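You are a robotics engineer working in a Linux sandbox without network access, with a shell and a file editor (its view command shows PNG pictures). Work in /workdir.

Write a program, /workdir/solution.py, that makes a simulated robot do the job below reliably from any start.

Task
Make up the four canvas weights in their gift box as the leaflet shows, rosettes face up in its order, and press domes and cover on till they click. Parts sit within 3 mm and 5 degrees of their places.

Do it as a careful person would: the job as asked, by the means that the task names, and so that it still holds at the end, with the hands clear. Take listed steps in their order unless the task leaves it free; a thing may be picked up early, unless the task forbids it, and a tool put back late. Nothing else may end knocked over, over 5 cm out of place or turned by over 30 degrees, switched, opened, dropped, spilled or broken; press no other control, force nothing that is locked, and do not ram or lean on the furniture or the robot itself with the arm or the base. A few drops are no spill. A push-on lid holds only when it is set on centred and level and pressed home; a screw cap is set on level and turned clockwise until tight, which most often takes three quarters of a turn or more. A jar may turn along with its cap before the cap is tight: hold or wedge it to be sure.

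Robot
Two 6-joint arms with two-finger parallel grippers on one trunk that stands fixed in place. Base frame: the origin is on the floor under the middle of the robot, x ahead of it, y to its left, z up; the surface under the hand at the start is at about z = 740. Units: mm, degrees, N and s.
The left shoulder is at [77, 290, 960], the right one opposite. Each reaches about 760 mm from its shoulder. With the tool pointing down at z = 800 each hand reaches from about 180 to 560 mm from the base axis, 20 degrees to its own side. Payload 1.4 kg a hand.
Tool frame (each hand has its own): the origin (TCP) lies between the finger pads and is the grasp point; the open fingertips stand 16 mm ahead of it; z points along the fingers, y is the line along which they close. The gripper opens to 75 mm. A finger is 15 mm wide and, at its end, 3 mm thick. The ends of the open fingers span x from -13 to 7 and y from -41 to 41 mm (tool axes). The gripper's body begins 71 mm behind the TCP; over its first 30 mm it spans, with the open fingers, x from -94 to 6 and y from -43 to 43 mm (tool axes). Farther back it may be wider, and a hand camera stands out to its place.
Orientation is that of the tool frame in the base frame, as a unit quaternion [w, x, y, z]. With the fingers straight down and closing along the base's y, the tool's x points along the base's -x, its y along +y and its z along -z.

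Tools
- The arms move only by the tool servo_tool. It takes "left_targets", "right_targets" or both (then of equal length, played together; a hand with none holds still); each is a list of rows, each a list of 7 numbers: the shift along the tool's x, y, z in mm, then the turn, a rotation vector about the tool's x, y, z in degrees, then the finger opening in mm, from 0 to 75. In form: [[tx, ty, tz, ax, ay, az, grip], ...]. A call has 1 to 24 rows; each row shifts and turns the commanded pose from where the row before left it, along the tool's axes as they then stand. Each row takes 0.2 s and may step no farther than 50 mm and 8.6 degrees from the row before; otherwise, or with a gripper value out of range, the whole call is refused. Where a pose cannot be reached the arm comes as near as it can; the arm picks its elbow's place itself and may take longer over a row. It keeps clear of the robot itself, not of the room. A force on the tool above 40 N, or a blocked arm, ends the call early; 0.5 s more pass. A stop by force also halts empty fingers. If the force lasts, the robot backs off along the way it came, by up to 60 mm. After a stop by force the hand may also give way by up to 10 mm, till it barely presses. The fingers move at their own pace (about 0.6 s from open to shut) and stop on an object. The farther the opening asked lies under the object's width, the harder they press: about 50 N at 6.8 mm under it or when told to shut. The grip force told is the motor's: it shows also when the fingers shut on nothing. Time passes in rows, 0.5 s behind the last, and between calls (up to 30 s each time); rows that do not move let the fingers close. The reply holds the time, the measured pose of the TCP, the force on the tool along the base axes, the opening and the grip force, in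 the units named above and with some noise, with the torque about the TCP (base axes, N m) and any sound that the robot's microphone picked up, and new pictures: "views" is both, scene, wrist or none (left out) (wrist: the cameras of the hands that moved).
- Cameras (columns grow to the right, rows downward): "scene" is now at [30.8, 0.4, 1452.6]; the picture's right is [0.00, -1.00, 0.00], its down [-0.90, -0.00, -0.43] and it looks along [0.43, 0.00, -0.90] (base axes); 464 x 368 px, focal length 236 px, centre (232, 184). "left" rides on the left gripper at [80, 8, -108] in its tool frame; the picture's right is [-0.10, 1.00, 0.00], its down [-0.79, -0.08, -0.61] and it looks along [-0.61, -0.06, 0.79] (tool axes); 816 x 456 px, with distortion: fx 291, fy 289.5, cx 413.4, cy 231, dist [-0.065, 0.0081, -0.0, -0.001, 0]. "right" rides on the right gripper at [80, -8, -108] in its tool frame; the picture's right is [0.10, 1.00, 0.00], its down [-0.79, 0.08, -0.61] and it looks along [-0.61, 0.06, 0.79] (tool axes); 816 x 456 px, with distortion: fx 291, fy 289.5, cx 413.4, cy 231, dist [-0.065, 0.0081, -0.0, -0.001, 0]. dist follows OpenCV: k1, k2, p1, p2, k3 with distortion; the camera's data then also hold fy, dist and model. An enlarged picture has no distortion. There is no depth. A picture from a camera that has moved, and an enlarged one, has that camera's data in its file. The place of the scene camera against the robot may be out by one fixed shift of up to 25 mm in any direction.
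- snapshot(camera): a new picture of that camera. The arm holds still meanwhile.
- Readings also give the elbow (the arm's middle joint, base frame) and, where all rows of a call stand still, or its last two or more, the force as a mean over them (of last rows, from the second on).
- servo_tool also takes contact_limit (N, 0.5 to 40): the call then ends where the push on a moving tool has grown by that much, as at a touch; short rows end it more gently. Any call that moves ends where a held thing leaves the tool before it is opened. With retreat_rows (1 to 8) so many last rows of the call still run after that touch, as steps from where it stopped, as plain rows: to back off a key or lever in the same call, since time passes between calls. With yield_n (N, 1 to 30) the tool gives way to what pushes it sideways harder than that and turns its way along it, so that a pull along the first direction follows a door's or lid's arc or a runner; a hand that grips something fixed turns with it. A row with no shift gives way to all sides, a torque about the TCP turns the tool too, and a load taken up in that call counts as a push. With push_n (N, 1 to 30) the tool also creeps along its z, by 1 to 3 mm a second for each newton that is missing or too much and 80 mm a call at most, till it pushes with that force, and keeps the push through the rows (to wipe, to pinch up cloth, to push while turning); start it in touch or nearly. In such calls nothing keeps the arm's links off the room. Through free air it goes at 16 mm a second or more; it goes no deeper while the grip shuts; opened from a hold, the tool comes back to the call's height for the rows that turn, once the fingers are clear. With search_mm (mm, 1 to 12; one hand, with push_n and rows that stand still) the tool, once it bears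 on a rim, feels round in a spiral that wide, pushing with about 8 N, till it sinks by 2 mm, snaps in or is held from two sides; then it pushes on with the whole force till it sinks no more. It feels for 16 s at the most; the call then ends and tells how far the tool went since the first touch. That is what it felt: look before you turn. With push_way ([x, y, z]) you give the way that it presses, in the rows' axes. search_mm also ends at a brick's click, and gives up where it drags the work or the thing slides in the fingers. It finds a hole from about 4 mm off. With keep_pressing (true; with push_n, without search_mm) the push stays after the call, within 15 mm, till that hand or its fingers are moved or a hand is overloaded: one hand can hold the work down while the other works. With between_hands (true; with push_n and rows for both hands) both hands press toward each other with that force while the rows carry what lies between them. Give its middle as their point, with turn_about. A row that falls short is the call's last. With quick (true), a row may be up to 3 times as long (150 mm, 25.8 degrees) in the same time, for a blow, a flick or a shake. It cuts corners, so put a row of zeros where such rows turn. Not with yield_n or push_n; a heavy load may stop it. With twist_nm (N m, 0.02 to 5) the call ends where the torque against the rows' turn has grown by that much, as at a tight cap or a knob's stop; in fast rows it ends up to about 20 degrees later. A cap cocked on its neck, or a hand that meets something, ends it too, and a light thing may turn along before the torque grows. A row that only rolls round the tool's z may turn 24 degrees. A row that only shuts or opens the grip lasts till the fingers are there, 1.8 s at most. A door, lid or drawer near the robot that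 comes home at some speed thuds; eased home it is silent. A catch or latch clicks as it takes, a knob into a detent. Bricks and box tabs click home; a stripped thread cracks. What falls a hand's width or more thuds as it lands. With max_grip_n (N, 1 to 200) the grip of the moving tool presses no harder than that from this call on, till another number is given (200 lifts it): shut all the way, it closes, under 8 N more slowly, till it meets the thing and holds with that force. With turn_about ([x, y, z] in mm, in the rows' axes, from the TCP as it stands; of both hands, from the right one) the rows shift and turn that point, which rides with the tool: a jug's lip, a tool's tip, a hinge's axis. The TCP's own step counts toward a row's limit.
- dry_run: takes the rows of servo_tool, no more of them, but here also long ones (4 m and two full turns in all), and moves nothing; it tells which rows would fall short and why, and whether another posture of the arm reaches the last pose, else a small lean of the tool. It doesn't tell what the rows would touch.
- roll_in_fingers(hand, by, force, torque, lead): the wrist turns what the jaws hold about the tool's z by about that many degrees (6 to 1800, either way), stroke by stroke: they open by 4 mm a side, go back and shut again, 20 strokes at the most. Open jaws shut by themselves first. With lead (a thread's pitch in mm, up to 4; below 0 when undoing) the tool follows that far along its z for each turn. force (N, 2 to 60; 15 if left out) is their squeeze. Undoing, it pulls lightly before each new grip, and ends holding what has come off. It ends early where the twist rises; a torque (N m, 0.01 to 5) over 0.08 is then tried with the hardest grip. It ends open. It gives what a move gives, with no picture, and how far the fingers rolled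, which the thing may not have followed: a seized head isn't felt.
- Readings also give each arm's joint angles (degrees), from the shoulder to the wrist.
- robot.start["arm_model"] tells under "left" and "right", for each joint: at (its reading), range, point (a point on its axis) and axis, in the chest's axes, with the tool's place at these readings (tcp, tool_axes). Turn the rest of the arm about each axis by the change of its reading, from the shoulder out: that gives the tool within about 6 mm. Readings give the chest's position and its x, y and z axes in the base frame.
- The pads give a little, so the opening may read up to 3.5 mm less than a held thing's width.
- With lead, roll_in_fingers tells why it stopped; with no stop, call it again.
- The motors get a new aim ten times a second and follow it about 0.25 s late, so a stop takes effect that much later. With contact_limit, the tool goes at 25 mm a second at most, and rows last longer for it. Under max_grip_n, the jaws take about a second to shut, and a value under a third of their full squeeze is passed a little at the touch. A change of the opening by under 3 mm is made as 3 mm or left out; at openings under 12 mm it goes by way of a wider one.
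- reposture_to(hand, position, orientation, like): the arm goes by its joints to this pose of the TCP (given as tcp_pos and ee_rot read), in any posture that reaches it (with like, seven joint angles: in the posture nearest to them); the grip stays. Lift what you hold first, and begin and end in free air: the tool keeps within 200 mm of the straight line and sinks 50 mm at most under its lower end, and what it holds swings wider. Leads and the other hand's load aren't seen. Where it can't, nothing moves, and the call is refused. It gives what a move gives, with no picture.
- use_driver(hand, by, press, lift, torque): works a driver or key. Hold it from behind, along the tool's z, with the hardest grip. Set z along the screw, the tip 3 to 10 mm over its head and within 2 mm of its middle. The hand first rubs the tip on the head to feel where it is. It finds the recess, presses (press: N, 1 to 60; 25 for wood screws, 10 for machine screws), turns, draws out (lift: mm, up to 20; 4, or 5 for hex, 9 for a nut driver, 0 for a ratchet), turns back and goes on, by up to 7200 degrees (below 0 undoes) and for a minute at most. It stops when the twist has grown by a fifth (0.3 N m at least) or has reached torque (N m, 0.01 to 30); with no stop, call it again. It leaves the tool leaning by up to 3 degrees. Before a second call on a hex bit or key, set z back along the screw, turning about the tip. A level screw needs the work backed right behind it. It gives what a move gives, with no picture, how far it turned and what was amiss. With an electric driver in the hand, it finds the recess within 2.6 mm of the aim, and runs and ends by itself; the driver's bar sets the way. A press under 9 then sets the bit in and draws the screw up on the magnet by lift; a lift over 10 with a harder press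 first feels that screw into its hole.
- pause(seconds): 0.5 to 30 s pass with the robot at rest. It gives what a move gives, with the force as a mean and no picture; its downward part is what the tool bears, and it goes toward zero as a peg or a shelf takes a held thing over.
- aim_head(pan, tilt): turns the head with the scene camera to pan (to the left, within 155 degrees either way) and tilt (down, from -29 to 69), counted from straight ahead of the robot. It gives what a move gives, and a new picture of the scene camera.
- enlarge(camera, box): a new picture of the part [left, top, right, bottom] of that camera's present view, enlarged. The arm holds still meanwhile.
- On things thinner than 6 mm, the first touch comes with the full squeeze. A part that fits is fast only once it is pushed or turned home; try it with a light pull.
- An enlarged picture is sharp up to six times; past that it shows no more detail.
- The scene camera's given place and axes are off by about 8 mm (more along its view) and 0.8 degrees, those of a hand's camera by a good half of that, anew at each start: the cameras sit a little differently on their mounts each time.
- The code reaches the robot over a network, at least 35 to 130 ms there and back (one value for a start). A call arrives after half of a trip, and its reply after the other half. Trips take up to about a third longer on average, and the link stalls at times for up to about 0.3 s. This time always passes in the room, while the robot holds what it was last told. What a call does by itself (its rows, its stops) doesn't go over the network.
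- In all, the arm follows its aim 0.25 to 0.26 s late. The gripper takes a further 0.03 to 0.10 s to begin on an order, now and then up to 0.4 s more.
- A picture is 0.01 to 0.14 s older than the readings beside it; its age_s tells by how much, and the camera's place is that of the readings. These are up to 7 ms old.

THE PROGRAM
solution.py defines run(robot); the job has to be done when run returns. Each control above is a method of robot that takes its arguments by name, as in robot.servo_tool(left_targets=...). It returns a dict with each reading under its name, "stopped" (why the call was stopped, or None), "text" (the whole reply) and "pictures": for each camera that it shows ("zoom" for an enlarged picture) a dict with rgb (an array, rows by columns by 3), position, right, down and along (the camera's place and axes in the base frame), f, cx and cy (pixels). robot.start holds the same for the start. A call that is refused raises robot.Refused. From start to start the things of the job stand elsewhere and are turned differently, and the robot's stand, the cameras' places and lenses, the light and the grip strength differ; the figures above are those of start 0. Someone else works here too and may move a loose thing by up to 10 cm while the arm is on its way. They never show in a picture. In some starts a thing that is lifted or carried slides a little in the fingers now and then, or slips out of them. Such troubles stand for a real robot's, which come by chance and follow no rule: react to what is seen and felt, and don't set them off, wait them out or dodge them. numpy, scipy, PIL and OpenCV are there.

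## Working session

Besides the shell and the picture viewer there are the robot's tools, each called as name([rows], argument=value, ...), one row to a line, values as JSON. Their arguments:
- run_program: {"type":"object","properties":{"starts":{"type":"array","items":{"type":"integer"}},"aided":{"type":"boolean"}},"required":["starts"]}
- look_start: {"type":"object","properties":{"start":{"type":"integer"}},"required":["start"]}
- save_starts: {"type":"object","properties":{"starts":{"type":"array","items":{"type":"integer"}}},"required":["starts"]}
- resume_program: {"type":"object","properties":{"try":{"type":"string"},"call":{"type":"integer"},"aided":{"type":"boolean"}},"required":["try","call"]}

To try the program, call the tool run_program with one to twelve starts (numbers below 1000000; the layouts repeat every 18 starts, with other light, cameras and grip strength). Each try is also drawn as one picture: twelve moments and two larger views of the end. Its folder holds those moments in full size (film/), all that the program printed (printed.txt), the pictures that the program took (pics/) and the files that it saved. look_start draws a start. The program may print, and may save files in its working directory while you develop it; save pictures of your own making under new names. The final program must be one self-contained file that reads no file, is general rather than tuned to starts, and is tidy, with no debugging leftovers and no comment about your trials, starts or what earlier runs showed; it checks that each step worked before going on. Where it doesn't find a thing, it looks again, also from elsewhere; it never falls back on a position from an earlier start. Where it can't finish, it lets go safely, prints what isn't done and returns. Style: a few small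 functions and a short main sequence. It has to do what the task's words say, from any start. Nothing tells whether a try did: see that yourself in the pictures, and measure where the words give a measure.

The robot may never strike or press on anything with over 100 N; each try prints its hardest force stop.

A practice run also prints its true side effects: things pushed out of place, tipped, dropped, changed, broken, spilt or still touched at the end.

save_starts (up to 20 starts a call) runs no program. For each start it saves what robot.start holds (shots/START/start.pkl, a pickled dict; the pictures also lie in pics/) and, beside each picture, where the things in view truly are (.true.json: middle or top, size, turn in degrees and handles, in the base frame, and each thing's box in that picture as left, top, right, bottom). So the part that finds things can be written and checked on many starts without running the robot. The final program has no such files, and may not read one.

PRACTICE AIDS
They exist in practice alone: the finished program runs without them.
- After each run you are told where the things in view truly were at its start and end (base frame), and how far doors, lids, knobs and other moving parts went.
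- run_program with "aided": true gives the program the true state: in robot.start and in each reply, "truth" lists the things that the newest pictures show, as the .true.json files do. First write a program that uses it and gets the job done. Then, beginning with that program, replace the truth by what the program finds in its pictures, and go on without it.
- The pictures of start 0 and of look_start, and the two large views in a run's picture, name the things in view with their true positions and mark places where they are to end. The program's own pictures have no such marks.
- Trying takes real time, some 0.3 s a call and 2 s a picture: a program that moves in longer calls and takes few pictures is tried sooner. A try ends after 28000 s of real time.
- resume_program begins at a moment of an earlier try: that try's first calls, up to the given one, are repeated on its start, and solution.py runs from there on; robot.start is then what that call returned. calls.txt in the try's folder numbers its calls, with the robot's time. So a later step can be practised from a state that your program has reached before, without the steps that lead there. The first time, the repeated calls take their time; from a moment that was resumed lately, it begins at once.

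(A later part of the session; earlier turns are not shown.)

```bash
cd /workdir && cat src/a_geometry.py src/b_shapes.py src/c_views.py
```

```text
"""Makes up four canvas weights in their gift box: shells, slugs, rosette discs, domes, cover.

The head camera finds the parts. The hand cameras calibrate the arms on the box and measure each
part before it is gripped, in the fingers and in its place. Units: mm, degrees, N.
"""
from collections import namedtuple
from itertools import product

import cv2
import numpy as np
from numpy.linalg import inv, norm
from scipy.ndimage import gaussian_filter1d
from scipy.optimize import least_squares
from scipy.spatial.transform import Rotation

TABLE = 740.0
UP = np.array([0.0, 0.0, 1.0])


class Trouble(Exception):
    """A step did not work."""


# ---------------------------------------------------------------- poses

def pose(shift=(0, 0, 0), turn=(0, 0, 0)):
    """The 4 x 4 matrix of a shift and a rotation vector."""
    T = np.eye(4)
    T[:3, :3] = cv2.Rodrigues(np.radians(np.array(turn, float)))[0]
    T[:3, 3] = shift
    return T


def twist(T):
    """Shift and rotation vector of a pose, as six numbers."""
    return np.r_[T[:3, 3], Rotation.from_matrix(T[:3, :3]).as_rotvec(degrees=True)]


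def apply(T, points):
    return np.asarray(points, float) @ T[:3, :3].T + T[:3, 3]


def heading(azimuth):
    return np.array([np.cos(np.radians(azimuth)), np.sin(np.radians(azimuth)), 0.0])


def azimuth_of(vector):
    return np.degrees(np.arctan2(vector[1], vector[0]))


def lean_of(T):
    return np.degrees(np.arccos(np.clip(T[2, 2], -1, 1)))


def level(T, z=None):
    """The same pose without its lean."""
    return pose([T[0, 3], T[1, 3], T[2, 3] if z is None else z], UP * azimuth_of(T[:3, 0]))


def hand_pose(tip, azimuth, tilt, side=0):
    """Fingertips at tip, the camera looking along azimuth, the fingers leaning that way by tilt and to its left by side."""
    return pose(tip, UP * azimuth) @ pose(turn=(side, 0, 0)) @ pose(turn=(0, 180 - tilt, 0))


def raised(T, by):
    return pose(UP * by) @ T


def between(A, B, share):
    step = twist(inv(A) @ B) * share
    return A @ pose(step[:3], step[3:])


def variations(reach, step):
    """Poses on a grid round the identity; reach and step are each a shift and a rotation vector."""
    spans = [np.arange(-round(r / s), round(r / s) + 1) * s for r, s in zip(reach, np.broadcast_to(step, 6))]
    shifts = np.array(list(product(*spans[:3])))
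    poses = np.array([pose(turn=turn) for turn in product(*spans[3:])])[:, None].repeat(len(shifts), 1)
    poses[:, :, :3, 3] = shifts
    return poses.reshape(-1, 4, 4)


# ---------------------------------------------------------------- shapes

def circle(radius, z, x=0.0):
    angle = np.arange(60) * np.pi / 30
    out = np.c_[np.cos(angle), np.sin(angle), 0 * angle]
    return np.c_[radius * out + [x, 0, z], np.cross(UP, out)]


def path(corners, spacing=3.0):
    """Points and tangents along straight lines through the corners."""
    pieces = []
    for a, b in zip(np.array(corners[:-1], float), np.array(corners[1:], float)):
        count = int(np.ceil(norm(b - a) / spacing))
        share = (np.arange(count)[:, None] + 0.5) / count
        pieces.append(np.c_[a + share * (b - a), np.tile((b - a) / norm(b - a), (count, 1))])
    return np.vstack(pieces)


def rectangle(length, width, z):
    return path([(x * length / 2, y * width / 2, z) for x, y in ((-1, -1), (1, -1), (1, 1), (-1, 1), (-1, -1))])


class Shape:
    """The sharp edges of a thing, a test for points inside it and its round wall (radius, foot, top).
    The origin is the middle of its foot."""

    def __init__(self, edges, inside=None, wall=None):
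        edges = np.vstack(edges)
        self.points, self.tangents, self.wall = edges[:, :3], edges[:, 3:], wall
        self.inside = inside or (lambda X: np.zeros(X.shape[:-1], bool))

    def edges(self, eye):
        """Points and tangents of the edges, with the flanks of the wall as seen from eye."""
        edges = [np.c_[self.points, self.tangents]]
        if self.wall and norm(eye[:2]) > 2 * self.wall[0]:
            radius, foot, top = self.wall
            for side in (-1, 1):
                flank = radius * heading(azimuth_of(eye) + side * np.degrees(np.arccos(radius / norm(eye[:2]))))
                edges.append(path([flank + UP * (foot + 1), flank + UP * (top - 1)], 1.5))
        return np.hsplit(np.vstack(edges), 2)


def turned(corners, rings):
    """A round thing from its corners (radius, z) and solid rings (inner, outer, foot, top), the wall's first."""
    def inside(X):
        r, z = np.hypot(X[..., 0], X[..., 1]), X[..., 2]
        return np.any([(r >= a) & (r < b) & (z > foot) & (z < top) for a, b, foot, top in rings], axis=0)
    return Shape([circle(*corner) for corner in corners], inside, rings[0][1:])


def joined(parts):
    """One shape of several (shape, place)."""
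    edges = [np.c_[apply(T, shape.points), shape.tangents @ T[:3, :3].T] for shape, T in parts]
    return Shape(edges, lambda X: np.any([shape.inside(apply(inv(T), X)) for shape, T in parts], axis=0))


def inside_box(X):
    x, y, z = abs(X[..., 0]), abs(X[..., 1]), X[..., 2]
    pocket = (np.hypot(abs(x - 56) - 28, y) < 24.4) & (z > 10)
    return ((x < 118) & (y < 30) & (z < 8) | (x < 113.6) & (y < 27.2) & (z < 16)) & ~pocket


def finger_outline(opening):
    outline = np.array([(-24.2, 0, -21.5), (-5.2, 0, -0.3), (5.1, 0, 0), (5.4, 2.8, 0.5), (5.8, 6.8, -23.1)])
    return Shape([path((outline + [0, opening / 2, 0]) * [1, side, 1], 1.0) for side in (-1, 1)])


POCKETS = (-84, -28, 28, 84)
COLOURS = ("red", "yellow", "green", "blue")
BOX = Shape([rectangle(236, 60, 0), rectangle(236, 60, 8), rectangle(227.2, 54.4, 8), rectangle(227.2, 54.4, 16)]
            + [circle(r, z, x) for x in POCKETS for r, z in ((24.4, 16), (24.4, 10), (12, 10))], inside_box)
SHELL = turned([(24, 0), (24, 15), (21.2, 15), (21.2, 19.2), (20.4, 20), (18.9, 20), (18.9, 15), (16.5, 15)],
               [(16.5, 24, 0, 15), (0, 24, 0, 4), (15.5, 24, 4, 14), (18.9, 21.2, 15, 19.2), (18.9, 20.4, 19, 20)])
SLUG = turned([(14, 12), (15, 11), (15, 1)], [(0, 15, 1, 11), (0, 14, 0, 12)])
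DISC = turned([(18.5, 0), (18.5, 4)], [(0, 18.5, 0, 4)])
DOME = turned([(24, 0), (24, 10.5), (23.5, 11), (21.5, 11)],
              [(0, 24, 0, 10.5), (0, 23.5, 10, 11), (0, 20.5, 11, 13.5), (0, 17, 13, 16), (0, 10, 15, 18)])
COVER_SIZE = (232.4, 60.0, 40.9)
COVER = Shape([rectangle(*COVER_SIZE[:2], z) for z in (0, 3.2, COVER_SIZE[2] - 3.2, COVER_SIZE[2])])
LEAFLET = Shape([path([(45, -210, 96), (0, -210, 0), (0, 210, 0), (45, 210, 96)], 6)])


# ---------------------------------------------------------------- pictures

# Ranges of hue (degrees), saturation and brightness (the table's is 1).
TINTS = {"red": (340, 372, 0.5, 1, 0.15, 9), "yellow": (38, 66, 0.5, 1, 0.3, 9), "green": (90, 165, 0.4, 1, 0.12, 9),
         "blue": (205, 240, 0.6, 1, 0.2, 9), "purple": (250, 305, 0.35, 1, 0.04, 9), "gold": (22, 60, 0.25, 1, 0.15, 1.2),
         "navy": (205, 250, 0.2, 0.62, 0.08, 0.9), "grey": (0, 360, 0, 0.2, 0.3, 9), "pale": (0, 360, 0, 0.42, 0.4, 9)}


def camera_pose(picture):
    T = pose(picture["position"])
    T[:3, :3] = Rotation.from_matrix(np.c_[picture["right"], picture["down"], picture["along"]]).as_matrix()
    return T


class View:
    """A picture with its camera's pose; free marks the pixels that the fingers do not hide."""

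    def __init__(self, picture, correction=np.eye(4), white=None):
        self.image, self.white = picture["rgb"].astype(np.float32), white
        self.T = correction @ camera_pose(picture)
        self.focal = np.array([picture["f"], picture.get("fy", picture["f"])])
        self.centre = np.array([picture["cx"], picture["cy"]])
        self.barrel = picture.get("dist", (0, 0))[:2]
        self.size = np.array(self.image.shape[1::-1])
        self.free = np.ones(self.image.shape[:2], np.float32)

    def project(self, points):
        X = apply(inv(self.T), points)
        xy = X[..., :2] / np.maximum(X[..., 2:], 1)
        r2 = np.minimum((xy ** 2).sum(-1, keepdims=True), 4)
        return xy * (1 + self.barrel[0] * r2 + self.barrel[1] * r2 ** 2) * self.focal + self.centre

    def scale(self, point):
        """Pixels per millimetre at a point."""
        return self.focal[0] / norm(point - self.T[:3, 3])

    def frame(self, points):
        """The box, within the picture, that holds these points."""
        pixels = self.project(points)
        low = np.clip(pixels.min(0), 0, self.size - 24)
        return [int(v) for v in np.r_[low, np.clip(pixels.max(0), low + 24, self.size)]]

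    def table_colour(self):
        colours = self.image[self.free > 0]
        return np.median(colours[colours.sum(1) >= np.median(colours.sum(1))], axis=0)

    def tint(self, name):
        """Marks the pixels of this tint."""
        first, last, dull, rich, dark, bright = TINTS[name]
        white = self.table_colour() if self.white is None else self.white
        hue, saturation, value = cv2.split(cv2.cvtColor(np.float32(self.image / white), cv2.COLOR_RGB2HSV))
        return self.free * (((hue - first) % 360 <= last - first) & (saturation >= dull) & (saturation <= rich)
                            & (value >= dark) & (value <= bright))

    def tinted(self, name, points):
        """The share of these points that show this tint."""
        pixels = self.project(points)[None]
        return sample(self.tint(name), pixels).sum() / max(sample(self.free, pixels).sum(), 0.4 * len(points))

    def edge_offsets(self, pixels, normals, reach):
        """How far along each normal the nearest clear edge lies, and how clear it is (0 to 1)."""
        steps = np.arange(-reach - 3, reach + 3.01, 0.5)
        lines = pixels[:, None] + steps[:, None] * normals[:, None]
        profile = sum(sample(self.image, lines + aside * normals[:, None, ::-1] * [-1, 1]) for aside in (-1.5, 0, 1.5)) / 3
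        slope = 2 * norm(gaussian_filter1d(profile, 2, axis=1, order=1), axis=2) / (profile.mean((1, 2))[:, None] + 25)
        peak = (slope >= np.roll(slope, 1, 1)) & (slope > np.roll(slope, -1, 1)) & (abs(steps) <= reach) & (slope > 0.015)
        clear = peak * np.tanh(slope / 0.06)
        best = (clear * np.exp(-(steps / reach) ** 2)).argmax(1).clip(1, len(steps) - 2)
        a, b, c = (slope[np.arange(len(best)), best + k] for k in (-1, 0, 1))
        offsets = steps[best] + 0.25 * (a - c) / np.minimum(a - 2 * b + c, -1e-6)
        return offsets.clip(-reach, reach), clear[np.arange(len(best)), best]


def sample(image, pixels):
    return cv2.remap(image, pixels.astype(np.float32), None, cv2.INTER_LINEAR, borderMode=cv2.BORDER_CONSTANT)


def edge_field(image, blur):
    """Each pixel's edge direction as a vector of twice its angle, of length 0 (flat) to 1 (clear edge)."""
    smooth = cv2.GaussianBlur(image, (0, 0), 0.8)
    light = 8 * (smooth.mean(2, keepdims=True) + 25)
    gx, gy = cv2.Sobel(smooth, -1, 1, 0) / light, cv2.Sobel(smooth, -1, 0, 1) / light
    field = np.dstack([(gx * gx - gy * gy).sum(2), (2 * gx * gy).sum(2)])
    field /= (gx * gx + gy * gy).sum(2, keepdims=True) + 0.04 ** 2
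    return cv2.GaussianBlur(field, (0, 0), blur)


def doubled(normals):
    return np.stack([normals[..., 0] ** 2 - normals[..., 1] ** 2, 2 * normals[..., 0] * normals[..., 1]], -1)


def outline(view, shape, T, others=()):
    """The shape's edge points that the view shows, with their pixels and normals."""
    edges, tangents = shape.edges(apply(inv(T), view.T[:3, 3]))
    points = apply(T, edges)
    toward = view.T[:3, 3] - points
    steps = np.r_[0.3, np.arange(1, 20, 0.7), np.arange(20, 90, 1.5)]
    rays = points[:, None] + toward[:, None] / norm(toward, axis=1)[:, None, None] * steps[:, None]
    pixels = view.project(points)
    shown = (sample(view.free, pixels[None])[0] > 0.99) & ((pixels > 5) & (pixels < view.size - 6)).all(1)
    for other, place in [(shape, T), *others]:
        shown &= ~other.inside(apply(inv(place), rays)).any(1)
    along = view.project(apply(T, edges + 0.1 * tangents)) - pixels
    normals = along[:, ::-1] * [1, -1] / (norm(along, axis=1)[:, None] + 1e-9)
    return edges[shown], pixels[shown], normals[shown]


def align(view, shape, poses, others=(), step=1.0):
    """Of these poses, which lie step apart, the one whose edges lie best on the picture's."""
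    T = poses[len(poses) // 2]
    points, _, normals = outline(view, shape, T, others)
    if len(points) < 12:
        return T
    keep = slice(None, None, len(points) // 150 + 1)
    field = edge_field(view.image, 0.4 * step * view.scale(T[:3, 3])) * view.free[..., None]
    scores = []
    for some in np.array_split(poses, len(poses) // 4000 + 1):
        placed = points[keep] @ some[:, :3, :3].transpose(0, 2, 1) + some[:, None, :3, 3]
        scores.append((sample(field, view.project(placed)) * doubled(normals[keep])).sum((1, 2)))
    return poses[np.concatenate(scores).argmax()]


def edge_misses(view, shape, T, others, reach):
    """For each edge point shown: how its pixel moves with T, how far the picture's edge is, how clear, and the reach in pixels."""
    points, pixels, normals = outline(view, shape, T, others)
    if len(points) < 12:
        return np.zeros((0, 9))
    reach = max(2.0, reach * view.scale(T[:3, 3]))
    moved = [view.project(apply(T @ pose(step[:3], step[3:]), points)) for step in 0.01 * np.eye(6)]
    slopes = 100 * ((np.array(moved) - pixels) * normals).sum(2).T
    return np.column_stack([slopes, *view.edge_offsets(pixels, normals, reach), np.full(len(points), reach)])


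def fit(views, shape, T, spread, others=(), reaches=(1.5, 1, 0.7, 0.5)):
    """Refines T on the edges in one view or several; spread says how far it may move.
    Returns the pose and the share of the outline that the pictures bear out."""
    prior, support = T, 0.0
    for reach in reaches:
        misses = np.vstack([edge_misses(view, shape, T, others, reach) for view in np.atleast_1d(views)])
        if not len(misses):
            return T, 0.0
        slopes, (offsets, clear, span) = misses[:, :6], misses[:, 6:].T
        stiff, away, step = np.diag(1 / np.square(spread)), twist(inv(prior) @ T), np.zeros(6)
        for softness in (1, 0.5, 0.25, 0.2):
            weights = 0.5 * clear ** 2 / (1 + ((slopes @ step - offsets) / (softness * span)) ** 2) ** 2
            step = np.linalg.solve(slopes.T * weights @ slopes + stiff, slopes.T * weights @ offsets - stiff @ away)
        T = T @ pose(step[:3], step[3:])
        support = np.mean((abs(slopes @ step - offsets) < 1.0) & (clear > 0))
    return T, support
```

```bash
cd /workdir && cat src/d_arm.py
```

```text
# ---------------------------------------------------------------- arms

JOINTS = [0, 1, 3, 4, 5, 6]
TIP = pose((1, 0, 16))
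CAMERA = np.array([79.0, 0.0, -124.0])
SLACK = np.array([0.35, 0.75, 0.5, 0.3, 0.45, 0.45])
GIVE = np.array([0.75, 0.85, 0.75, 3.8, 5.0, 5.0])
FINGER_PARTS = ([(-6, 0, 1), (6, 0, 1), (6, 3.5, 1), (-32, 0, -29), (8, 0, -29), (8, 8.5, -29)],
                [(-32, 0, -29), (8, 0, -29), (8, 8.5, -29), (-75, 0, -80), (15, 0, -80), (15, 45, -80)])


class Arm:
    """One arm. Poses are those of the fingertips, corrected for the errors of the joint readings."""

    def __init__(self, robot, side):
        self.robot, self.side, self.sign = robot, side, 1 if side == "left" else -1
        model, chest = robot.start["arm_model"][side], pose(robot.start["chest position"])
        chest[:3, :3] = np.transpose(robot.start["chest axes"])
        self.zero, self.limits = np.array(model["at"])[JOINTS], np.array(model["range"])[JOINTS]
        self.pivots = apply(chest, model["point"])[JOINTS]
        self.axes = np.array([axis / norm(axis) for axis in np.array(model["axis"])[JOINTS] @ chest[:3, :3].T])
        self.tool = chest @ pose(model["tcp"], Rotation.from_matrix(np.transpose(model["tool_axes"])).as_rotvec(degrees=True))
        self.offsets, self.stand, self.mount = np.zeros(6), np.eye(4), np.eye(4)
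        self.snaps, self.shunned = 0, []
        self.take(robot.start)
        self.command, self.opening = self.read, 75
        self.lens, self.white = robot.start["pictures"][side], None
        self.lens_to_tool = inv(self.read)

    def take(self, reply):
        """Keeps the readings of a reply."""
        self.reply = reply
        self.snaps += any(word in str(reply.get("heard")) for word in ("snap", "click"))
        if extra(reply): note(**extra(reply))  #D
        self.read = pose(reply[self.side + "_tcp_pos"],
                         Rotation.from_quat(np.roll(reply[self.side + "_ee_rot"], -1)).as_rotvec(degrees=True))
        self.q = self.solve(self.read, np.array(reply[self.side + "_joint angles"])[JOINTS])[0]
        self.width, self.force = reply[self.side + "_grip_width"], np.array(reply[self.side + "_force"])

    def chain(self, q):
        """The tool's pose at these joint angles, with the joints' pivots and axes."""
        T, pivots, axes = np.eye(4), [], []
        for pivot, axis, angle in zip(self.pivots, self.axes, q - self.zero):
            pivots.append(apply(T, pivot))
            axes.append(T[:3, :3] @ axis)
            step = pose(turn=axis * angle)
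            step[:3, 3] = pivot - step[:3, :3] @ pivot
            T = T @ step
        return T @ self.tool, np.array(pivots), np.array(axes)

    def solve(self, goal, q):
        """The joint angles, from q on, that bring the tool nearest to goal, and by how much they miss it."""
        for _ in range(30):
            T, pivots, axes = self.chain(q)
            miss = np.r_[goal[:3, 3] - T[:3, 3], 200 * np.radians(twist(goal @ inv(T))[3:])]
            if norm(miss) < 0.02:
                break
            slopes = np.c_[np.cross(axes, T[:3, 3] - pivots), 200 * axes]
            step = np.degrees(slopes @ np.linalg.solve(slopes.T @ slopes + 25 * np.eye(6), miss))
            q = np.clip(q + step / max(1, abs(step).max() / 25), *self.limits.T)
        return q, norm(miss)

    def joints_for(self, goal, q=None):
        q, miss = self.solve(inv(self.stand) @ goal @ inv(TIP), (self.q if q is None else q) + self.offsets)
        return q - self.offsets, miss

    def tip_at(self, q):
        return self.stand @ self.chain(q + self.offsets)[0] @ TIP

    @property
    def tip(self):
        return self.tip_at(self.q)

    @property
    def lead(self):
        """How far the command is ahead of each joint."""
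        return self.solve(self.command, self.q)[0] - self.q

    def strain(self, goal):
        """How awkward it is to reach goal: 0 is easy, infinite is out of reach or against the robot itself.
        Poses near those in which a step has failed count as harder."""
        shoulder = self.pivots[0, :2]
        radius = norm(goal[:2, 3] - shoulder)
        outward = (goal[:2, 3] - shoulder) / radius
        tilt = np.degrees(np.arcsin(-goal[2, 0]))
        aside = goal[:2, 1] @ outward
        nearest = 165 + (6 * tilt + 15 * abs(aside) if tilt >= 0 else 2 * tilt + 30 * abs(aside)) + 300 * max(0, goal[2, 1] * aside)
        across = -self.sign * azimuth_of(outward)
        if not nearest < radius < 680 or across > 60 or norm(apply(goal, CAMERA)[:2] - shoulder) < 112:
            return np.inf
        q, miss = self.joints_for(goal, self.guess(goal))
        room = min((q - self.limits[:, 0]).min(), (self.limits[:, 1] - q).min())
        if miss > 0.3 or room < 4 or q[2] < 28:
            return np.inf
        failures = sum(norm(twist(inv(T) @ goal) / (60, 60, 60, 7, 7, 25)) < 1 for T in self.shunned)
        return 0.15 * max(0, 60 - q[2]) + 0.3 * max(0, 12 - room) + 0.01 * abs(q[5]) + 4 * failures

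    # ---- moving

    def play(self, postures, **options):
        """Commands the joints through these postures."""
        rows = []
        for q in postures:
            goal = self.chain(q)[0]
            step = twist(inv(self.command) @ goal)
            count = int(max(norm(step[:3]) / 45, norm(step[3:]) / 8)) + 1
            for left in range(count, 0, -1):
                following = between(self.command, goal, 1 / left)
                rows.append([*map(float, twist(inv(self.command) @ following)), float(self.opening)])
                self.command = following
        for first in range(0, len(rows), 24):
            self.take(self.robot.servo_tool(**{self.side + "_targets": rows[first:first + 24]}, **options))
            reason = self.reply["stopped"] or next((key for key in self.reply if "out of reach" in key), None)
            if reason:
                self.shunned.append(self.tip_at(postures[-1]))
                self.anchor(self.read)
                raise Trouble(f"the {self.side} arm stopped: {reason}")

    def anchor(self, command):
        """Commands a pose close by outright, since the steps of the rows add up to an error."""
        self.command = command
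        orientation = np.roll(Rotation.from_matrix(command[:3, :3]).as_quat(), 1)
        try:
            self.take(self.robot.reposture_to(hand=self.side, position=command[:3, 3].tolist(), orientation=orientation.tolist(),
                                              like=self.reply[self.side + "_joint angles"]))
        except self.robot.Refused as refusal:
            note("REFUSED", refusal)  #D
            pass

    def glide(self, *goals, step=30, **options):
        """Moves along straight lines through the goals, leading each joint by the slack of its friction."""
        q, here, postures = self.q, self.tip, []
        lead = np.clip(self.lead, -SLACK, SLACK)
        for goal in goals:
            way = twist(inv(here) @ goal)
            count = int(max(norm(way[:3]) / step, norm(way[3:]) / 7)) + 1
            for k in range(1, count + 1):
                following = self.joints_for(between(here, goal, k / count), q)[0]
                lead = np.clip(lead + (following - q) * SLACK / 0.06, -SLACK, SLACK)
                q = following
                postures.append(q + lead)
            here = goal
        self.play(postures, **options)

    def travel(self, goal, height):
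        """Rises to height, swings over by the joints and comes down to goal."""
        ends = [T.copy() for T in (self.tip, goal)]
        for T in ends:
            T[2, 3] = max(T[2, 3], height)
        first = self.joints_for(ends[0])[0]
        last = self.joints_for(ends[1], self.guess(ends[1]))[0]
        way = [self.tip_at(q) for q in np.linspace(first, last, int(abs(last - first).max() / 6) + 2)]
        for T in way:
            T[2, 3] = max(T[2, 3], height)
        self.glide(*way, goal, step=40)
        self.anchor(self.command)

    def guess(self, goal):
        """A posture with the elbow up from which to solve for goal."""
        bearing = azimuth_of(goal[:3, 3] - self.pivots[0])
        roll = (azimuth_of(-goal[:3, 0]) - bearing + 180) % 360 - 180
        return np.clip([-bearing, 35, 75, 65, 90, roll], *self.limits.T)

    def settle(self, goal, within=(1.0, 1.0), points=((0, 0, 0),)):
        """Goes to goal until these points of the hand lie within so much of their places (sideways, in height).
        False if something is in the way."""
        for _ in range(10):
            miss = apply(goal, points) - apply(self.tip, points)
            sideways, height = norm(miss[:, :2], axis=1).max(), miss[:, 2].mean()
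            if sideways < within[0] and abs(height) < within[1]:
                return True
            if max(sideways, abs(height)) > 6:
                self.glide(raised(goal, 2 * (height < -6)), step=8)
            elif (abs(self.lead) > SLACK + 1.3)[2:].any():
                return False
            else:
                self.nudge(apply(self.tip, points), np.r_[miss[:, :2].ravel(), height * (abs(height) > within[1] / 2)])
        return max(sideways, abs(height)) < 3

    def nudge(self, points, shifts):
        """Shifts points of the hand sideways and their middle in height, by elbow and wrist, which have the least play."""
        _, pivots, axes = self.chain(self.q + self.offsets)
        moves = np.radians(np.cross(axes[2:], points[:, None] - pivots[2:]))
        slopes = np.vstack([*moves[..., :2].transpose(0, 2, 1), moves[..., 2].mean(0)])
        first = self.q + self.lead
        last = first + np.r_[0, 0, np.linalg.solve(slopes.T @ slopes + 0.03 * np.eye(4), slopes.T @ shifts)]
        self.play([(first + last) / 2, last])

    def lean_on(self, goals, force):
        """Commands the soft joints beyond these poses, so that the tips pass through them pushing down with this force."""
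        q, postures = self.q, []
        for goal in goals:
            q = self.joints_for(goal, q)[0]
            T, pivots, axes = self.chain(q)
            torques = force * np.cross(axes, (T @ TIP)[:3, 3] - pivots) @ -UP / 1000
            postures.append(q + GIVE * torques + SLACK * np.clip(5 * torques, -1, 1))
        self.play(postures)

    def grip(self, opening, force=200):
        """Opens or shuts the fingers, with the joints at rest in the middle of their slack."""
        self.anchor(self.read)
        self.opening = opening
        self.take(self.robot.servo_tool(**{self.side + "_targets": [[0.0] * 6 + [float(opening)]]}, max_grip_n=force))

    def rise(self, by):
        self.glide(raised(self.tip, by), step=8)

    def park(self):
        goal = hand_pose((100, 560 * self.sign, 965), 80 * self.sign, 0)
        if norm(self.tip[:3, 3] - goal[:3, 3]) > 30:
            self.travel(goal, 900)

    # ---- seeing

    def correction(self, read, q):
        """From where a camera of this hand is said to be to where it is."""
        return self.tip_at(q) @ self.mount @ inv(read @ TIP)

    def look(self, points=None):
        """A picture of the hand's camera, enlarged on these points."""
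        correction = self.correction(self.read, self.q)
        if points is None:
            picture = self.robot.snapshot(camera=self.side)["pictures"][self.side]
        else:
            box = View(self.lens, correction @ self.read @ self.lens_to_tool).frame(points)
            picture = self.robot.enlarge(camera=self.side, box=box)["pictures"]["zoom"]
        view = View(picture, correction, self.white)
        for part, side in product(FINGER_PARTS, (-1, 1)):
            pixels = view.project(apply(self.tip, (np.array(part) + [0, self.width / 2, 0]) * [1, side, 1]))
            cv2.fillConvexPoly(view.free, cv2.convexHull(pixels.clip(-9000, 9000).astype(np.int32)), 0)
        return view

    def find_fingers(self):
        """Learns from the fingertips in its picture how the camera sits on the hand."""
        view = self.look(apply(self.tip, list(product((-14, 14), (-55, 55), (-25, 12)))))
        view.free[:] = 1
        fingers = finger_outline(self.width)
        seen = align(view, fingers, self.tip @ variations((12, 9, 14, 0, 0, 0), 1))
        seen, support = fit(view, fingers, seen, (5, 5, 5, 0.3, 0.3, 0.5))
        if support > 0.6:
            self.mount = inv(seen) @ self.tip @ self.mount
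        return support > 0.6

    def calibrate(self, sights, box, box_spread):
        """Fits joint offsets and stand so that all sights (joints, box as seen from the tips) show one level box."""
        def misses(x):
            self.offsets, self.stand = x[:6], pose(x[6:9], [*x[9:11], 0])
            found = box @ pose([*x[11:13], 0], UP * x[13])
            seen = [twist(inv(found) @ self.tip_at(q) @ T) / (1, 1, 1, 0.4, 0.25, 0.2) for q, T in sights]
            return np.r_[np.ravel(seen), x / (0.7, 0.7, 0.7, 4, 4, 4, 8, 8, 8, 0.7, 0.7, box_spread, box_spread, 5)]
        result = least_squares(misses, np.zeros(14), loss="soft_l1", f_scale=2)
        misses(result.x)
        return box @ pose([*result.x[11:13], 0], UP * result.x[13])


def hand_points(opening):
    """Points on the outside of a hand, in the frame of its fingertips."""
    sections = ((0, -5, 5, 3), (-8, -12, 6, 4), (-16, -20, 6, 6), (-24, -27, 7, 7), (-32, -34, 7, 10), (-45, -48, 8, 18), (-60, -65, 10, 28))
    fingers = [(x, side * (opening / 2 + y), z) for z, back, front, thick in sections
               for x in np.linspace(back, front, 6) for y in (0, thick) for side in (-1, 1)]
    body = list(product((-96, -45, 12), (-55, 0, 55), (-87, -150, -240)))
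    camera = CAMERA + np.array(list(product((-20, 0, 20), (-30, 0, 30), (-20, 20))))
    return np.vstack([fingers, body, camera])


def around(point, radius, below=0, above=20):
    """The corners of a block round a point."""
    return np.array(point) + list(product((-radius, radius), (-radius, radius), (-below, above)))
```

```bash
cd /workdir && cat src/e_find.py src/f_table.py
```

```text
# ---------------------------------------------------------------- finding things

class Map(View):
    """Views from one place, redrawn as seen straight down at a pixel a millimetre."""

    def __init__(self, views, low, high):
        x, y = np.meshgrid(np.arange(low[0], high[0]), np.arange(high[1], low[1], -1))
        self.ground = np.dstack([x, y, np.full(x.shape, TABLE)]).astype(np.float32)
        total, count = 0, 0
        for view in views:
            pixels = view.project(self.ground)
            shown = sample(view.free, pixels) > 0.99
            blurred = cv2.GaussianBlur(view.image, (0, 0), 0.35 * view.scale(self.ground.mean((0, 1))))
            total, count = total + sample(blurred, pixels) * shown[..., None], count + shown
        eye = views[0].T[:3, 3]
        super().__init__(dict(rgb=total / np.maximum(count, 1)[..., None], position=eye, right=(1, 0, 0), down=(0, -1, 0),
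                              along=(0, 0, -1), f=eye[2] - TABLE, cx=eye[0] - low[0], cy=high[1] - eye[1]))
        self.free = cv2.erode(np.float32(count > 0), np.ones((5, 5)))
        self.field = edge_field(self.image, 0.8) * self.free[..., None]
        self.white = self.table_colour() if views[0].white is None else views[0].white

    def layer(self, image, z):
        """An image of this map, for things at height z."""
        return sample(image, self.project(self.ground + np.float32(UP * z)))

    def share(self, name, inner, outer, z):
        """For each place, the share of a ring round it that has this tint."""
        r = np.hypot(*np.mgrid[-outer:outer + 1, -outer:outer + 1])
        ring = np.float32((r >= inner) & (r <= outer))
        tinted, shown = (cv2.filter2D(self.layer(mask, z), -1, ring / ring.sum(), borderType=0)
                         for mask in (self.tint(name), self.free))
        return tinted / np.maximum(shown, 0.6)

    def votes(self, shape, z=0.0, yaws=(0,), pitch=1):
        """For each place, how well the shape's edges are borne out there, and at which yaw."""
        heights = np.round(shape.points[:, 2] / 2) * 2 if np.ptp(shape.points[:, 2]) < 50 else np.round(shape.points[:, 2] / 12) * 12
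        layers = {h: cv2.blur(self.layer(self.field, z + h), (2 * pitch - 1,) * 2)[::pitch, ::pitch] for h in set(heights)}
        reach = int(norm(shape.points[:, :2], axis=1).max() / pitch) + 2
        scores = []
        for yaw in yaws:
            spin = pose(turn=UP * yaw)
            cells = np.round(apply(spin, shape.points)[:, :2] * [1, -1] / pitch).astype(int) + reach
            ways = doubled(apply(spin, shape.tangents)[:, 1::-1]) / len(cells)
            score = 0
            for (h, layer), part in product(layers.items(), (0, 1)):
                kernel = np.zeros((2 * reach + 1,) * 2, np.float32)
                np.add.at(kernel, tuple(cells[heights == h, ::-1].T), ways[heights == h, part])
                score = score + cv2.filter2D(layer[..., part], -1, kernel, borderType=0)
            scores.append(score)
        return [cv2.resize(np.float32(a), tuple(self.size), interpolation=cv2.INTER_NEAREST)
                for a in (np.max(scores, 0), np.array(yaws)[np.argmax(scores, 0)])]

    def peaks(self, score, least, z=0.0, yaws=None):
        """(score, pose) of each peak of a score, best first."""
        score, found = score.copy(), []
        while score.max() > least and len(found) < 8:
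            row, column = np.unravel_index(score.argmax(), score.shape)
            found.append((score.max(), pose(self.ground[row, column] + UP * z, UP * (0 if yaws is None else yaws[row, column]))))
            cv2.circle(score, (int(column), int(row)), 28, 0, -1)
        return found

    def local(self, T):
        """The map's places in the frame of T."""
        return apply(inv(level(T)), self.ground).transpose(2, 0, 1)


def find_round(chart, kind, z=0.0):
    """For each place on the chart, how much it looks like a round part whose foot is z above the table."""
    if kind == "shell":
        return chart.share("purple", 0, 23, z + 12)
    if kind == "slug":
        plain = np.minimum(chart.share("grey", 0, 12, z + 12), 1 - 4 * chart.share("gold", 16, 26, z + 6))
        return chart.votes(SLUG, z)[0] * np.clip(plain * 1.3, 0, 1)
    if kind == "dome":
        ring = chart.share("gold", 19, 26, z + 6) - chart.share("gold", 0, 13, z + 6) - chart.share("gold", 33, 38, z + 6)
        return chart.votes(DOME, z)[0].clip(0) * np.clip(ring * 3, 0, 1)
    rim = chart.share(kind, 11, 18, z + 4) - chart.share(kind, 23, 27, z + 4) / 2
    return rim * np.clip(chart.share("pale", 0, 9, z + 5) * 6, 0, 1)


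def find_box(chart):
    """The box's pose, its long axis either way round."""
    mask = cv2.morphologyEx(chart.layer(chart.tint("navy"), 12), cv2.MORPH_OPEN, np.ones((3, 3)))
    mask = cv2.morphologyEx(np.uint8(mask > 0.5), cv2.MORPH_CLOSE, np.ones((5, 5)))
    for contour in sorted(cv2.findContours(mask, cv2.RETR_EXTERNAL, cv2.CHAIN_APPROX_SIMPLE)[0], key=cv2.contourArea)[::-1]:
        (column, row), (length, width), angle = cv2.minAreaRect(contour)
        if 205 < max(length, width) < 270 and 45 < min(length, width) < 85:
            return pose(chart.ground[int(row), int(column)], UP * (-angle if length > width else 90 - angle))
    return None


# ---------------------------------------------------------------- what lies on the table

# grip, leeway: height of the fingertips above the foot and how far it may be out; seat: height of the foot in the box;
# rim: how far above its seat the foot meets the part below it; floor: where the fingertips would meet that part;
# proud: how far it may seem to stand above its seat when it is in; least: lowest score that counts as a find.
Kind = namedtuple("Kind", "shape radius height grip leeway seat rim floor proud least")
KINDS = {"shell": Kind(SHELL, 24, 20, 8.5, 1.5, 10, 6, 16, 2, 0.75),
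         "slug": Kind(SLUG, 15, 12, 7, 1.2, 14, 11, 30, 3, 0.25),
         **dict.fromkeys(COLOURS, Kind(DISC, 18.5, 6, 0.7, 0.7, 26, 4, 30, 2.2, 0.7)),
         "dome": Kind(DOME, 24, 18.5, 4.5, 1.2, 26, 4, 27, 3, 0.45),
         "cover": Kind(COVER, 30, COVER_SIZE[2], 45, 2, 8, 8, 16, 3.5, 0.33)}
Plan = namedtuple("Plan", "cost arm tilt azimuth")
TILTS = (0, 10, -12, 20, -24, 28, 35, 41)
STAND = 14.0
GRIP = 20
CARRY = TABLE + 62


class Part:
    def __init__(self, name, T):
        self.name, self.kind, self.T = name, KINDS[name], T

    def askew(self):
        return lean_of(self.T) > 6


class Table:
    """Where the box, the cover, the leaflet and the loose parts are, and what is in the box."""

    def __init__(self, robot):
        self.robot = robot
        self.head = View(robot.aim_head(pan=0, tilt=60)["pictures"]["scene"])
        self.correction = np.eye(4)
        self.box = self.cover = self.leaflet = self.chart = None
        self.loose, self.placed = [], []

    def head_pictures(self):
        tiles = [np.array([x, y, TABLE]) + list(product((-165, 165), (-150, 150), (0, 20)))
                 for x in (310, 610) for y in (-405, -135, 135, 405)]
        return [self.robot.enlarge(camera="scene", box=self.head.frame(tile))["pictures"]["zoom"] for tile in tiles]

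    def head_view(self):
        """The head camera's picture of the box and what is above it, its pose set right by the box."""
        corners = apply(inv(self.correction) @ self.box, list(product((-130, 130), (-42, 42), (0, 85))))
        view = View(self.robot.enlarge(camera="scene", box=self.head.frame(corners))["pictures"]["zoom"], self.correction)
        shape = self.assembly()
        seen = align(view, shape, self.box @ variations((9, 9, 0, 0, 0, 2), (1, 1, 1, 1, 1, 0.5)))
        seen, support = fit(view, shape, seen, (5, 5, 2, 0.1, 0.1, 1))
        note(head=support, by=twist(inv(self.box) @ seen))  #D
        view.T = self.box @ inv(seen) @ view.T
        return view

    def head_chart(self, pictures):
        return Map([View(picture, self.correction) for picture in pictures], (150, -550), (790, 550))

    def assembly(self):
        """The box with all that is in it, as one shape."""
        return joined([(BOX, np.eye(4))] + [(part.kind.shape, part.T) for part in self.placed])

    def track_box(self, view, others=()):
        """Brings the box's pose up to date from a view in which it lies near where it was."""
        shape, spread = self.assembly(), (3, 3, 2, 0.4, 0.4, 1)
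        T, support = fit(view, shape, self.box, spread, others, (2, 1.5, 1, 0.7, 0.5))
        if support < 0.6:
            T = align(view, shape, self.box @ variations((12, 12, 3.6, 0, 0, 4), (1.2, 1.2, 1.2, 1, 1, 1)), others, 1.2)
            T, support = fit(view, shape, T, spread, others)
        note(box=support, moved=(T - self.box)[:3, 3])  #D
        if support < 0.45:
            raise Trouble("the box is not where it was")
        self.box = T

    def track_shell(self, view, pocket, others):
        """Measures where the shell stands in its pocket, in which it has some play."""
        shell = self.shell_in(pocket)
        if shell:
            others = [*others, *((part.kind.shape, self.box @ part.T) for part in self.placed if part is not shell)]
            T, support = fit(view, SHELL, self.box @ shell.T, (1, 1, 0.2, 0.2, 0.2, 0.01), others, (1.2, 0.8, 0.5))
            shift = (inv(self.box) @ T)[:2, 3] - (pocket, 0)
            note(shell=shift, s=support)  #D
            if support > 0.55 and norm(shift) < 2.5:
                shell.T[:2, 3] = shift + (pocket, 0)

    def find_leaflet(self, chart):
        score, yaws = chart.votes(LEAFLET, 0, np.arange(-30, 31, 2), 2)
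        found = chart.peaks(score * (chart.ground[..., 0] > self.box[0, 3] + 60), 0.3, 0, yaws)
        self.leaflet = found[0][1] if found else None

    def off_leaflet(self, chart):
        if self.leaflet is None:
            return chart.free
        x, y, _ = chart.local(self.leaflet)
        return chart.free * ((x < -5) | (abs(y) > 225 + x / 3))

    def find_cover(self, chart):
        x, y, _ = chart.local(self.box)
        chart.field *= (self.off_leaflet(chart) * ((abs(x) > 125) | (abs(y) > 38)))[..., None]
        score, yaws = chart.votes(COVER, 0, np.arange(0, 180, 3), 2)
        found = chart.peaks(score, KINDS["cover"].least, 0, yaws)
        return found[0][1] if found else None

    def find_parts(self, chart):
        """The loose round parts that the chart shows."""
        x, y, _ = chart.local(self.box)
        vacant = self.off_leaflet(chart) * ((abs(x) > 118) | (abs(y) > 30))
        parts = []
        for name in (*COLOURS, "shell", "dome", "slug"):
            z = STAND if name in COLOURS else 0
            score = find_round(chart, name, z) * vacant
            if name not in COLOURS:
                score *= chart.share("grey", 32, 38, 0) > 0.3
            for _, T in chart.peaks(score, KINDS[name].least, z)[:self.wanted(name)]:
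                parts.append(Part(name, T))
                vacant *= np.hypot(*chart.local(T)[:2]) > KINDS[name].radius + 10
        return parts

    def clearance(self, points, without=()):
        """How far these points keep from the things on the table."""
        blocks = [(self.box, (118, 30), 0, 16)]
        blocks += [(self.box @ part.T, (0, 0), part.kind.radius, part.kind.height) for part in self.placed if part not in without]
        blocks += [(part.T, (0, 0), part.kind.radius, part.kind.height) for part in self.loose if part not in without]
        if self.cover is not None and "cover" not in without:
            blocks.append((self.cover, np.array(COVER_SIZE[:2]) / 2, 0, COVER_SIZE[2]))
        gaps = []
        for T, half, radius, top in blocks:
            X = apply(inv(T), points)
            gaps.append(np.maximum(norm(np.maximum(abs(X[:, :2]) - half, 0), axis=1) - radius, 2 * (X[:, 2] - top) + 8).min())
        if self.leaflet is not None:
            x, y, z = apply(inv(self.leaflet), points).T
            gaps.append(np.maximum(0.4 * z - x, abs(y) - 225).min() - 5)
        return min(gaps, default=99)

    def cost(self, arm, goal, opening, without=()):
        """How awkward it is for the arm to come down to goal with its fingers so wide."""
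        points = apply(goal, hand_points(opening))
        gap = self.clearance(points, without)
        if gap < 3 or points[-18:, 2].min() < TABLE + 15:
            return np.inf
        cost = arm.strain(goal) + 0.5 * max(0, 14 - gap)
        return cost if cost == np.inf or arm.strain(raised(goal, CARRY + 5 - goal[2, 3])) < np.inf else np.inf

    def opening(self, kind, foot):
        return min(75, 2 * kind.radius + (9 if self.on_box(foot) else 18))

    def grip_at(self, arm, tilt, kind, T, without=()):
        """The easiest way for an arm at this tilt to have its fingers round a part at T; if it leans, they close across the lean."""
        foot = T[:3, 3]
        hosts = [part for part in self.placed if norm((self.box @ part.T)[:2, 3] - foot[:2]) < 15]
        bearing = azimuth_of(foot - arm.pivots[0])
        rolls = (-108, *range(-90, 91, 15), 108)
        if lean_of(T) > 6:
            rolls = [(azimuth_of(T[:3, 2]) - bearing + turn + 180) % 360 - 180 for turn in (-15, 0, 15, 165, 180, 195)]
        cost, roll = min((self.cost(arm, hand_pose(foot + UP * kind.grip, bearing + roll, tilt), self.opening(kind, foot),
                                    [*without, *hosts]), roll) for roll in rolls)
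        return Plan(cost, arm, tilt, bearing + roll)

    def on_box(self, point):
        return (abs(apply(inv(self.box), point)[:2]) < (125, 40)).all()

    def plan(self, arms, part, foot=None, relay=np.inf):
        """The easiest grip of a part with which it can be carried to foot. One that takes it part of the way costs relay more."""
        best = Plan(np.inf, None, 0, 0)
        for tilt, arm in product(TILTS, arms):
            if best.cost < 0.1 * abs(tilt):
                break
            plan = self.grip_at(arm, tilt, part.kind, part.T, [part, part.name])
            cost = plan.cost + 0.1 * abs(tilt)
            if cost < best.cost and foot is not None:
                cost += min(relay, self.grip_at(arm, tilt, part.kind, pose(foot), [part]).cost)
            if cost < best.cost:
                best = plan._replace(cost=cost)
        return best

    def access(self, arms, part):
        """The easiest way to bring a hand over a part in the box; the hand that is there already is preferred."""
        arms = sorted(arms, key=lambda arm: norm(arm.tip[:3, 3] - self.box[:3, 3]))
        plan = self.plan(arms[:1], part)
        if plan.cost > 6:
            other = self.plan(arms[1:], part)
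            plan = other if other.cost + 6 < plan.cost else plan
        if plan.arm is None:
            raise Trouble("the box is out of reach")
        return plan

    def free_spots(self):
        """Bare places on the table, nearest to the box first."""
        bare = self.chart.share("grey", 0, 45, 0)
        spots = [np.array([x, y, TABLE]) for x, y in product(range(240, 541, 30), range(-240, 241, 30))]
        spots = [spot for spot in spots if sample(bare, self.chart.project(spot)[None, None]) > 0.95 and self.clearance(spot[None]) > 50]
        return sorted(spots, key=lambda spot: norm(spot - self.box[:3, 3]))

    def seat(self, name, pocket):
        """Where a part belongs, in the frame of the box: in the pocket, or on the shell that stands in it."""
        shell = self.shell_in(pocket)
        return pose((*(shell.T[:2, 3] if shell else (pocket, 0)), KINDS[name].seat))

    def over_seat(self, name, pocket):
        """Where the foot of a part first meets its seat."""
        return (self.box @ self.seat(name, pocket))[:3, 3] + UP * KINDS[name].rim

    def shell_in(self, pocket):
        return next((part for part in self.placed if part.name == "shell" and abs(part.T[0, 3] - pocket) < 10), None)

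    def wanted(self, name):
        return (1 if name in COLOURS else 4) - sum(part.name == name for part in self.placed)

    def missing(self, name):
        return sum(part.name == name for part in self.loose) < self.wanted(name)
```

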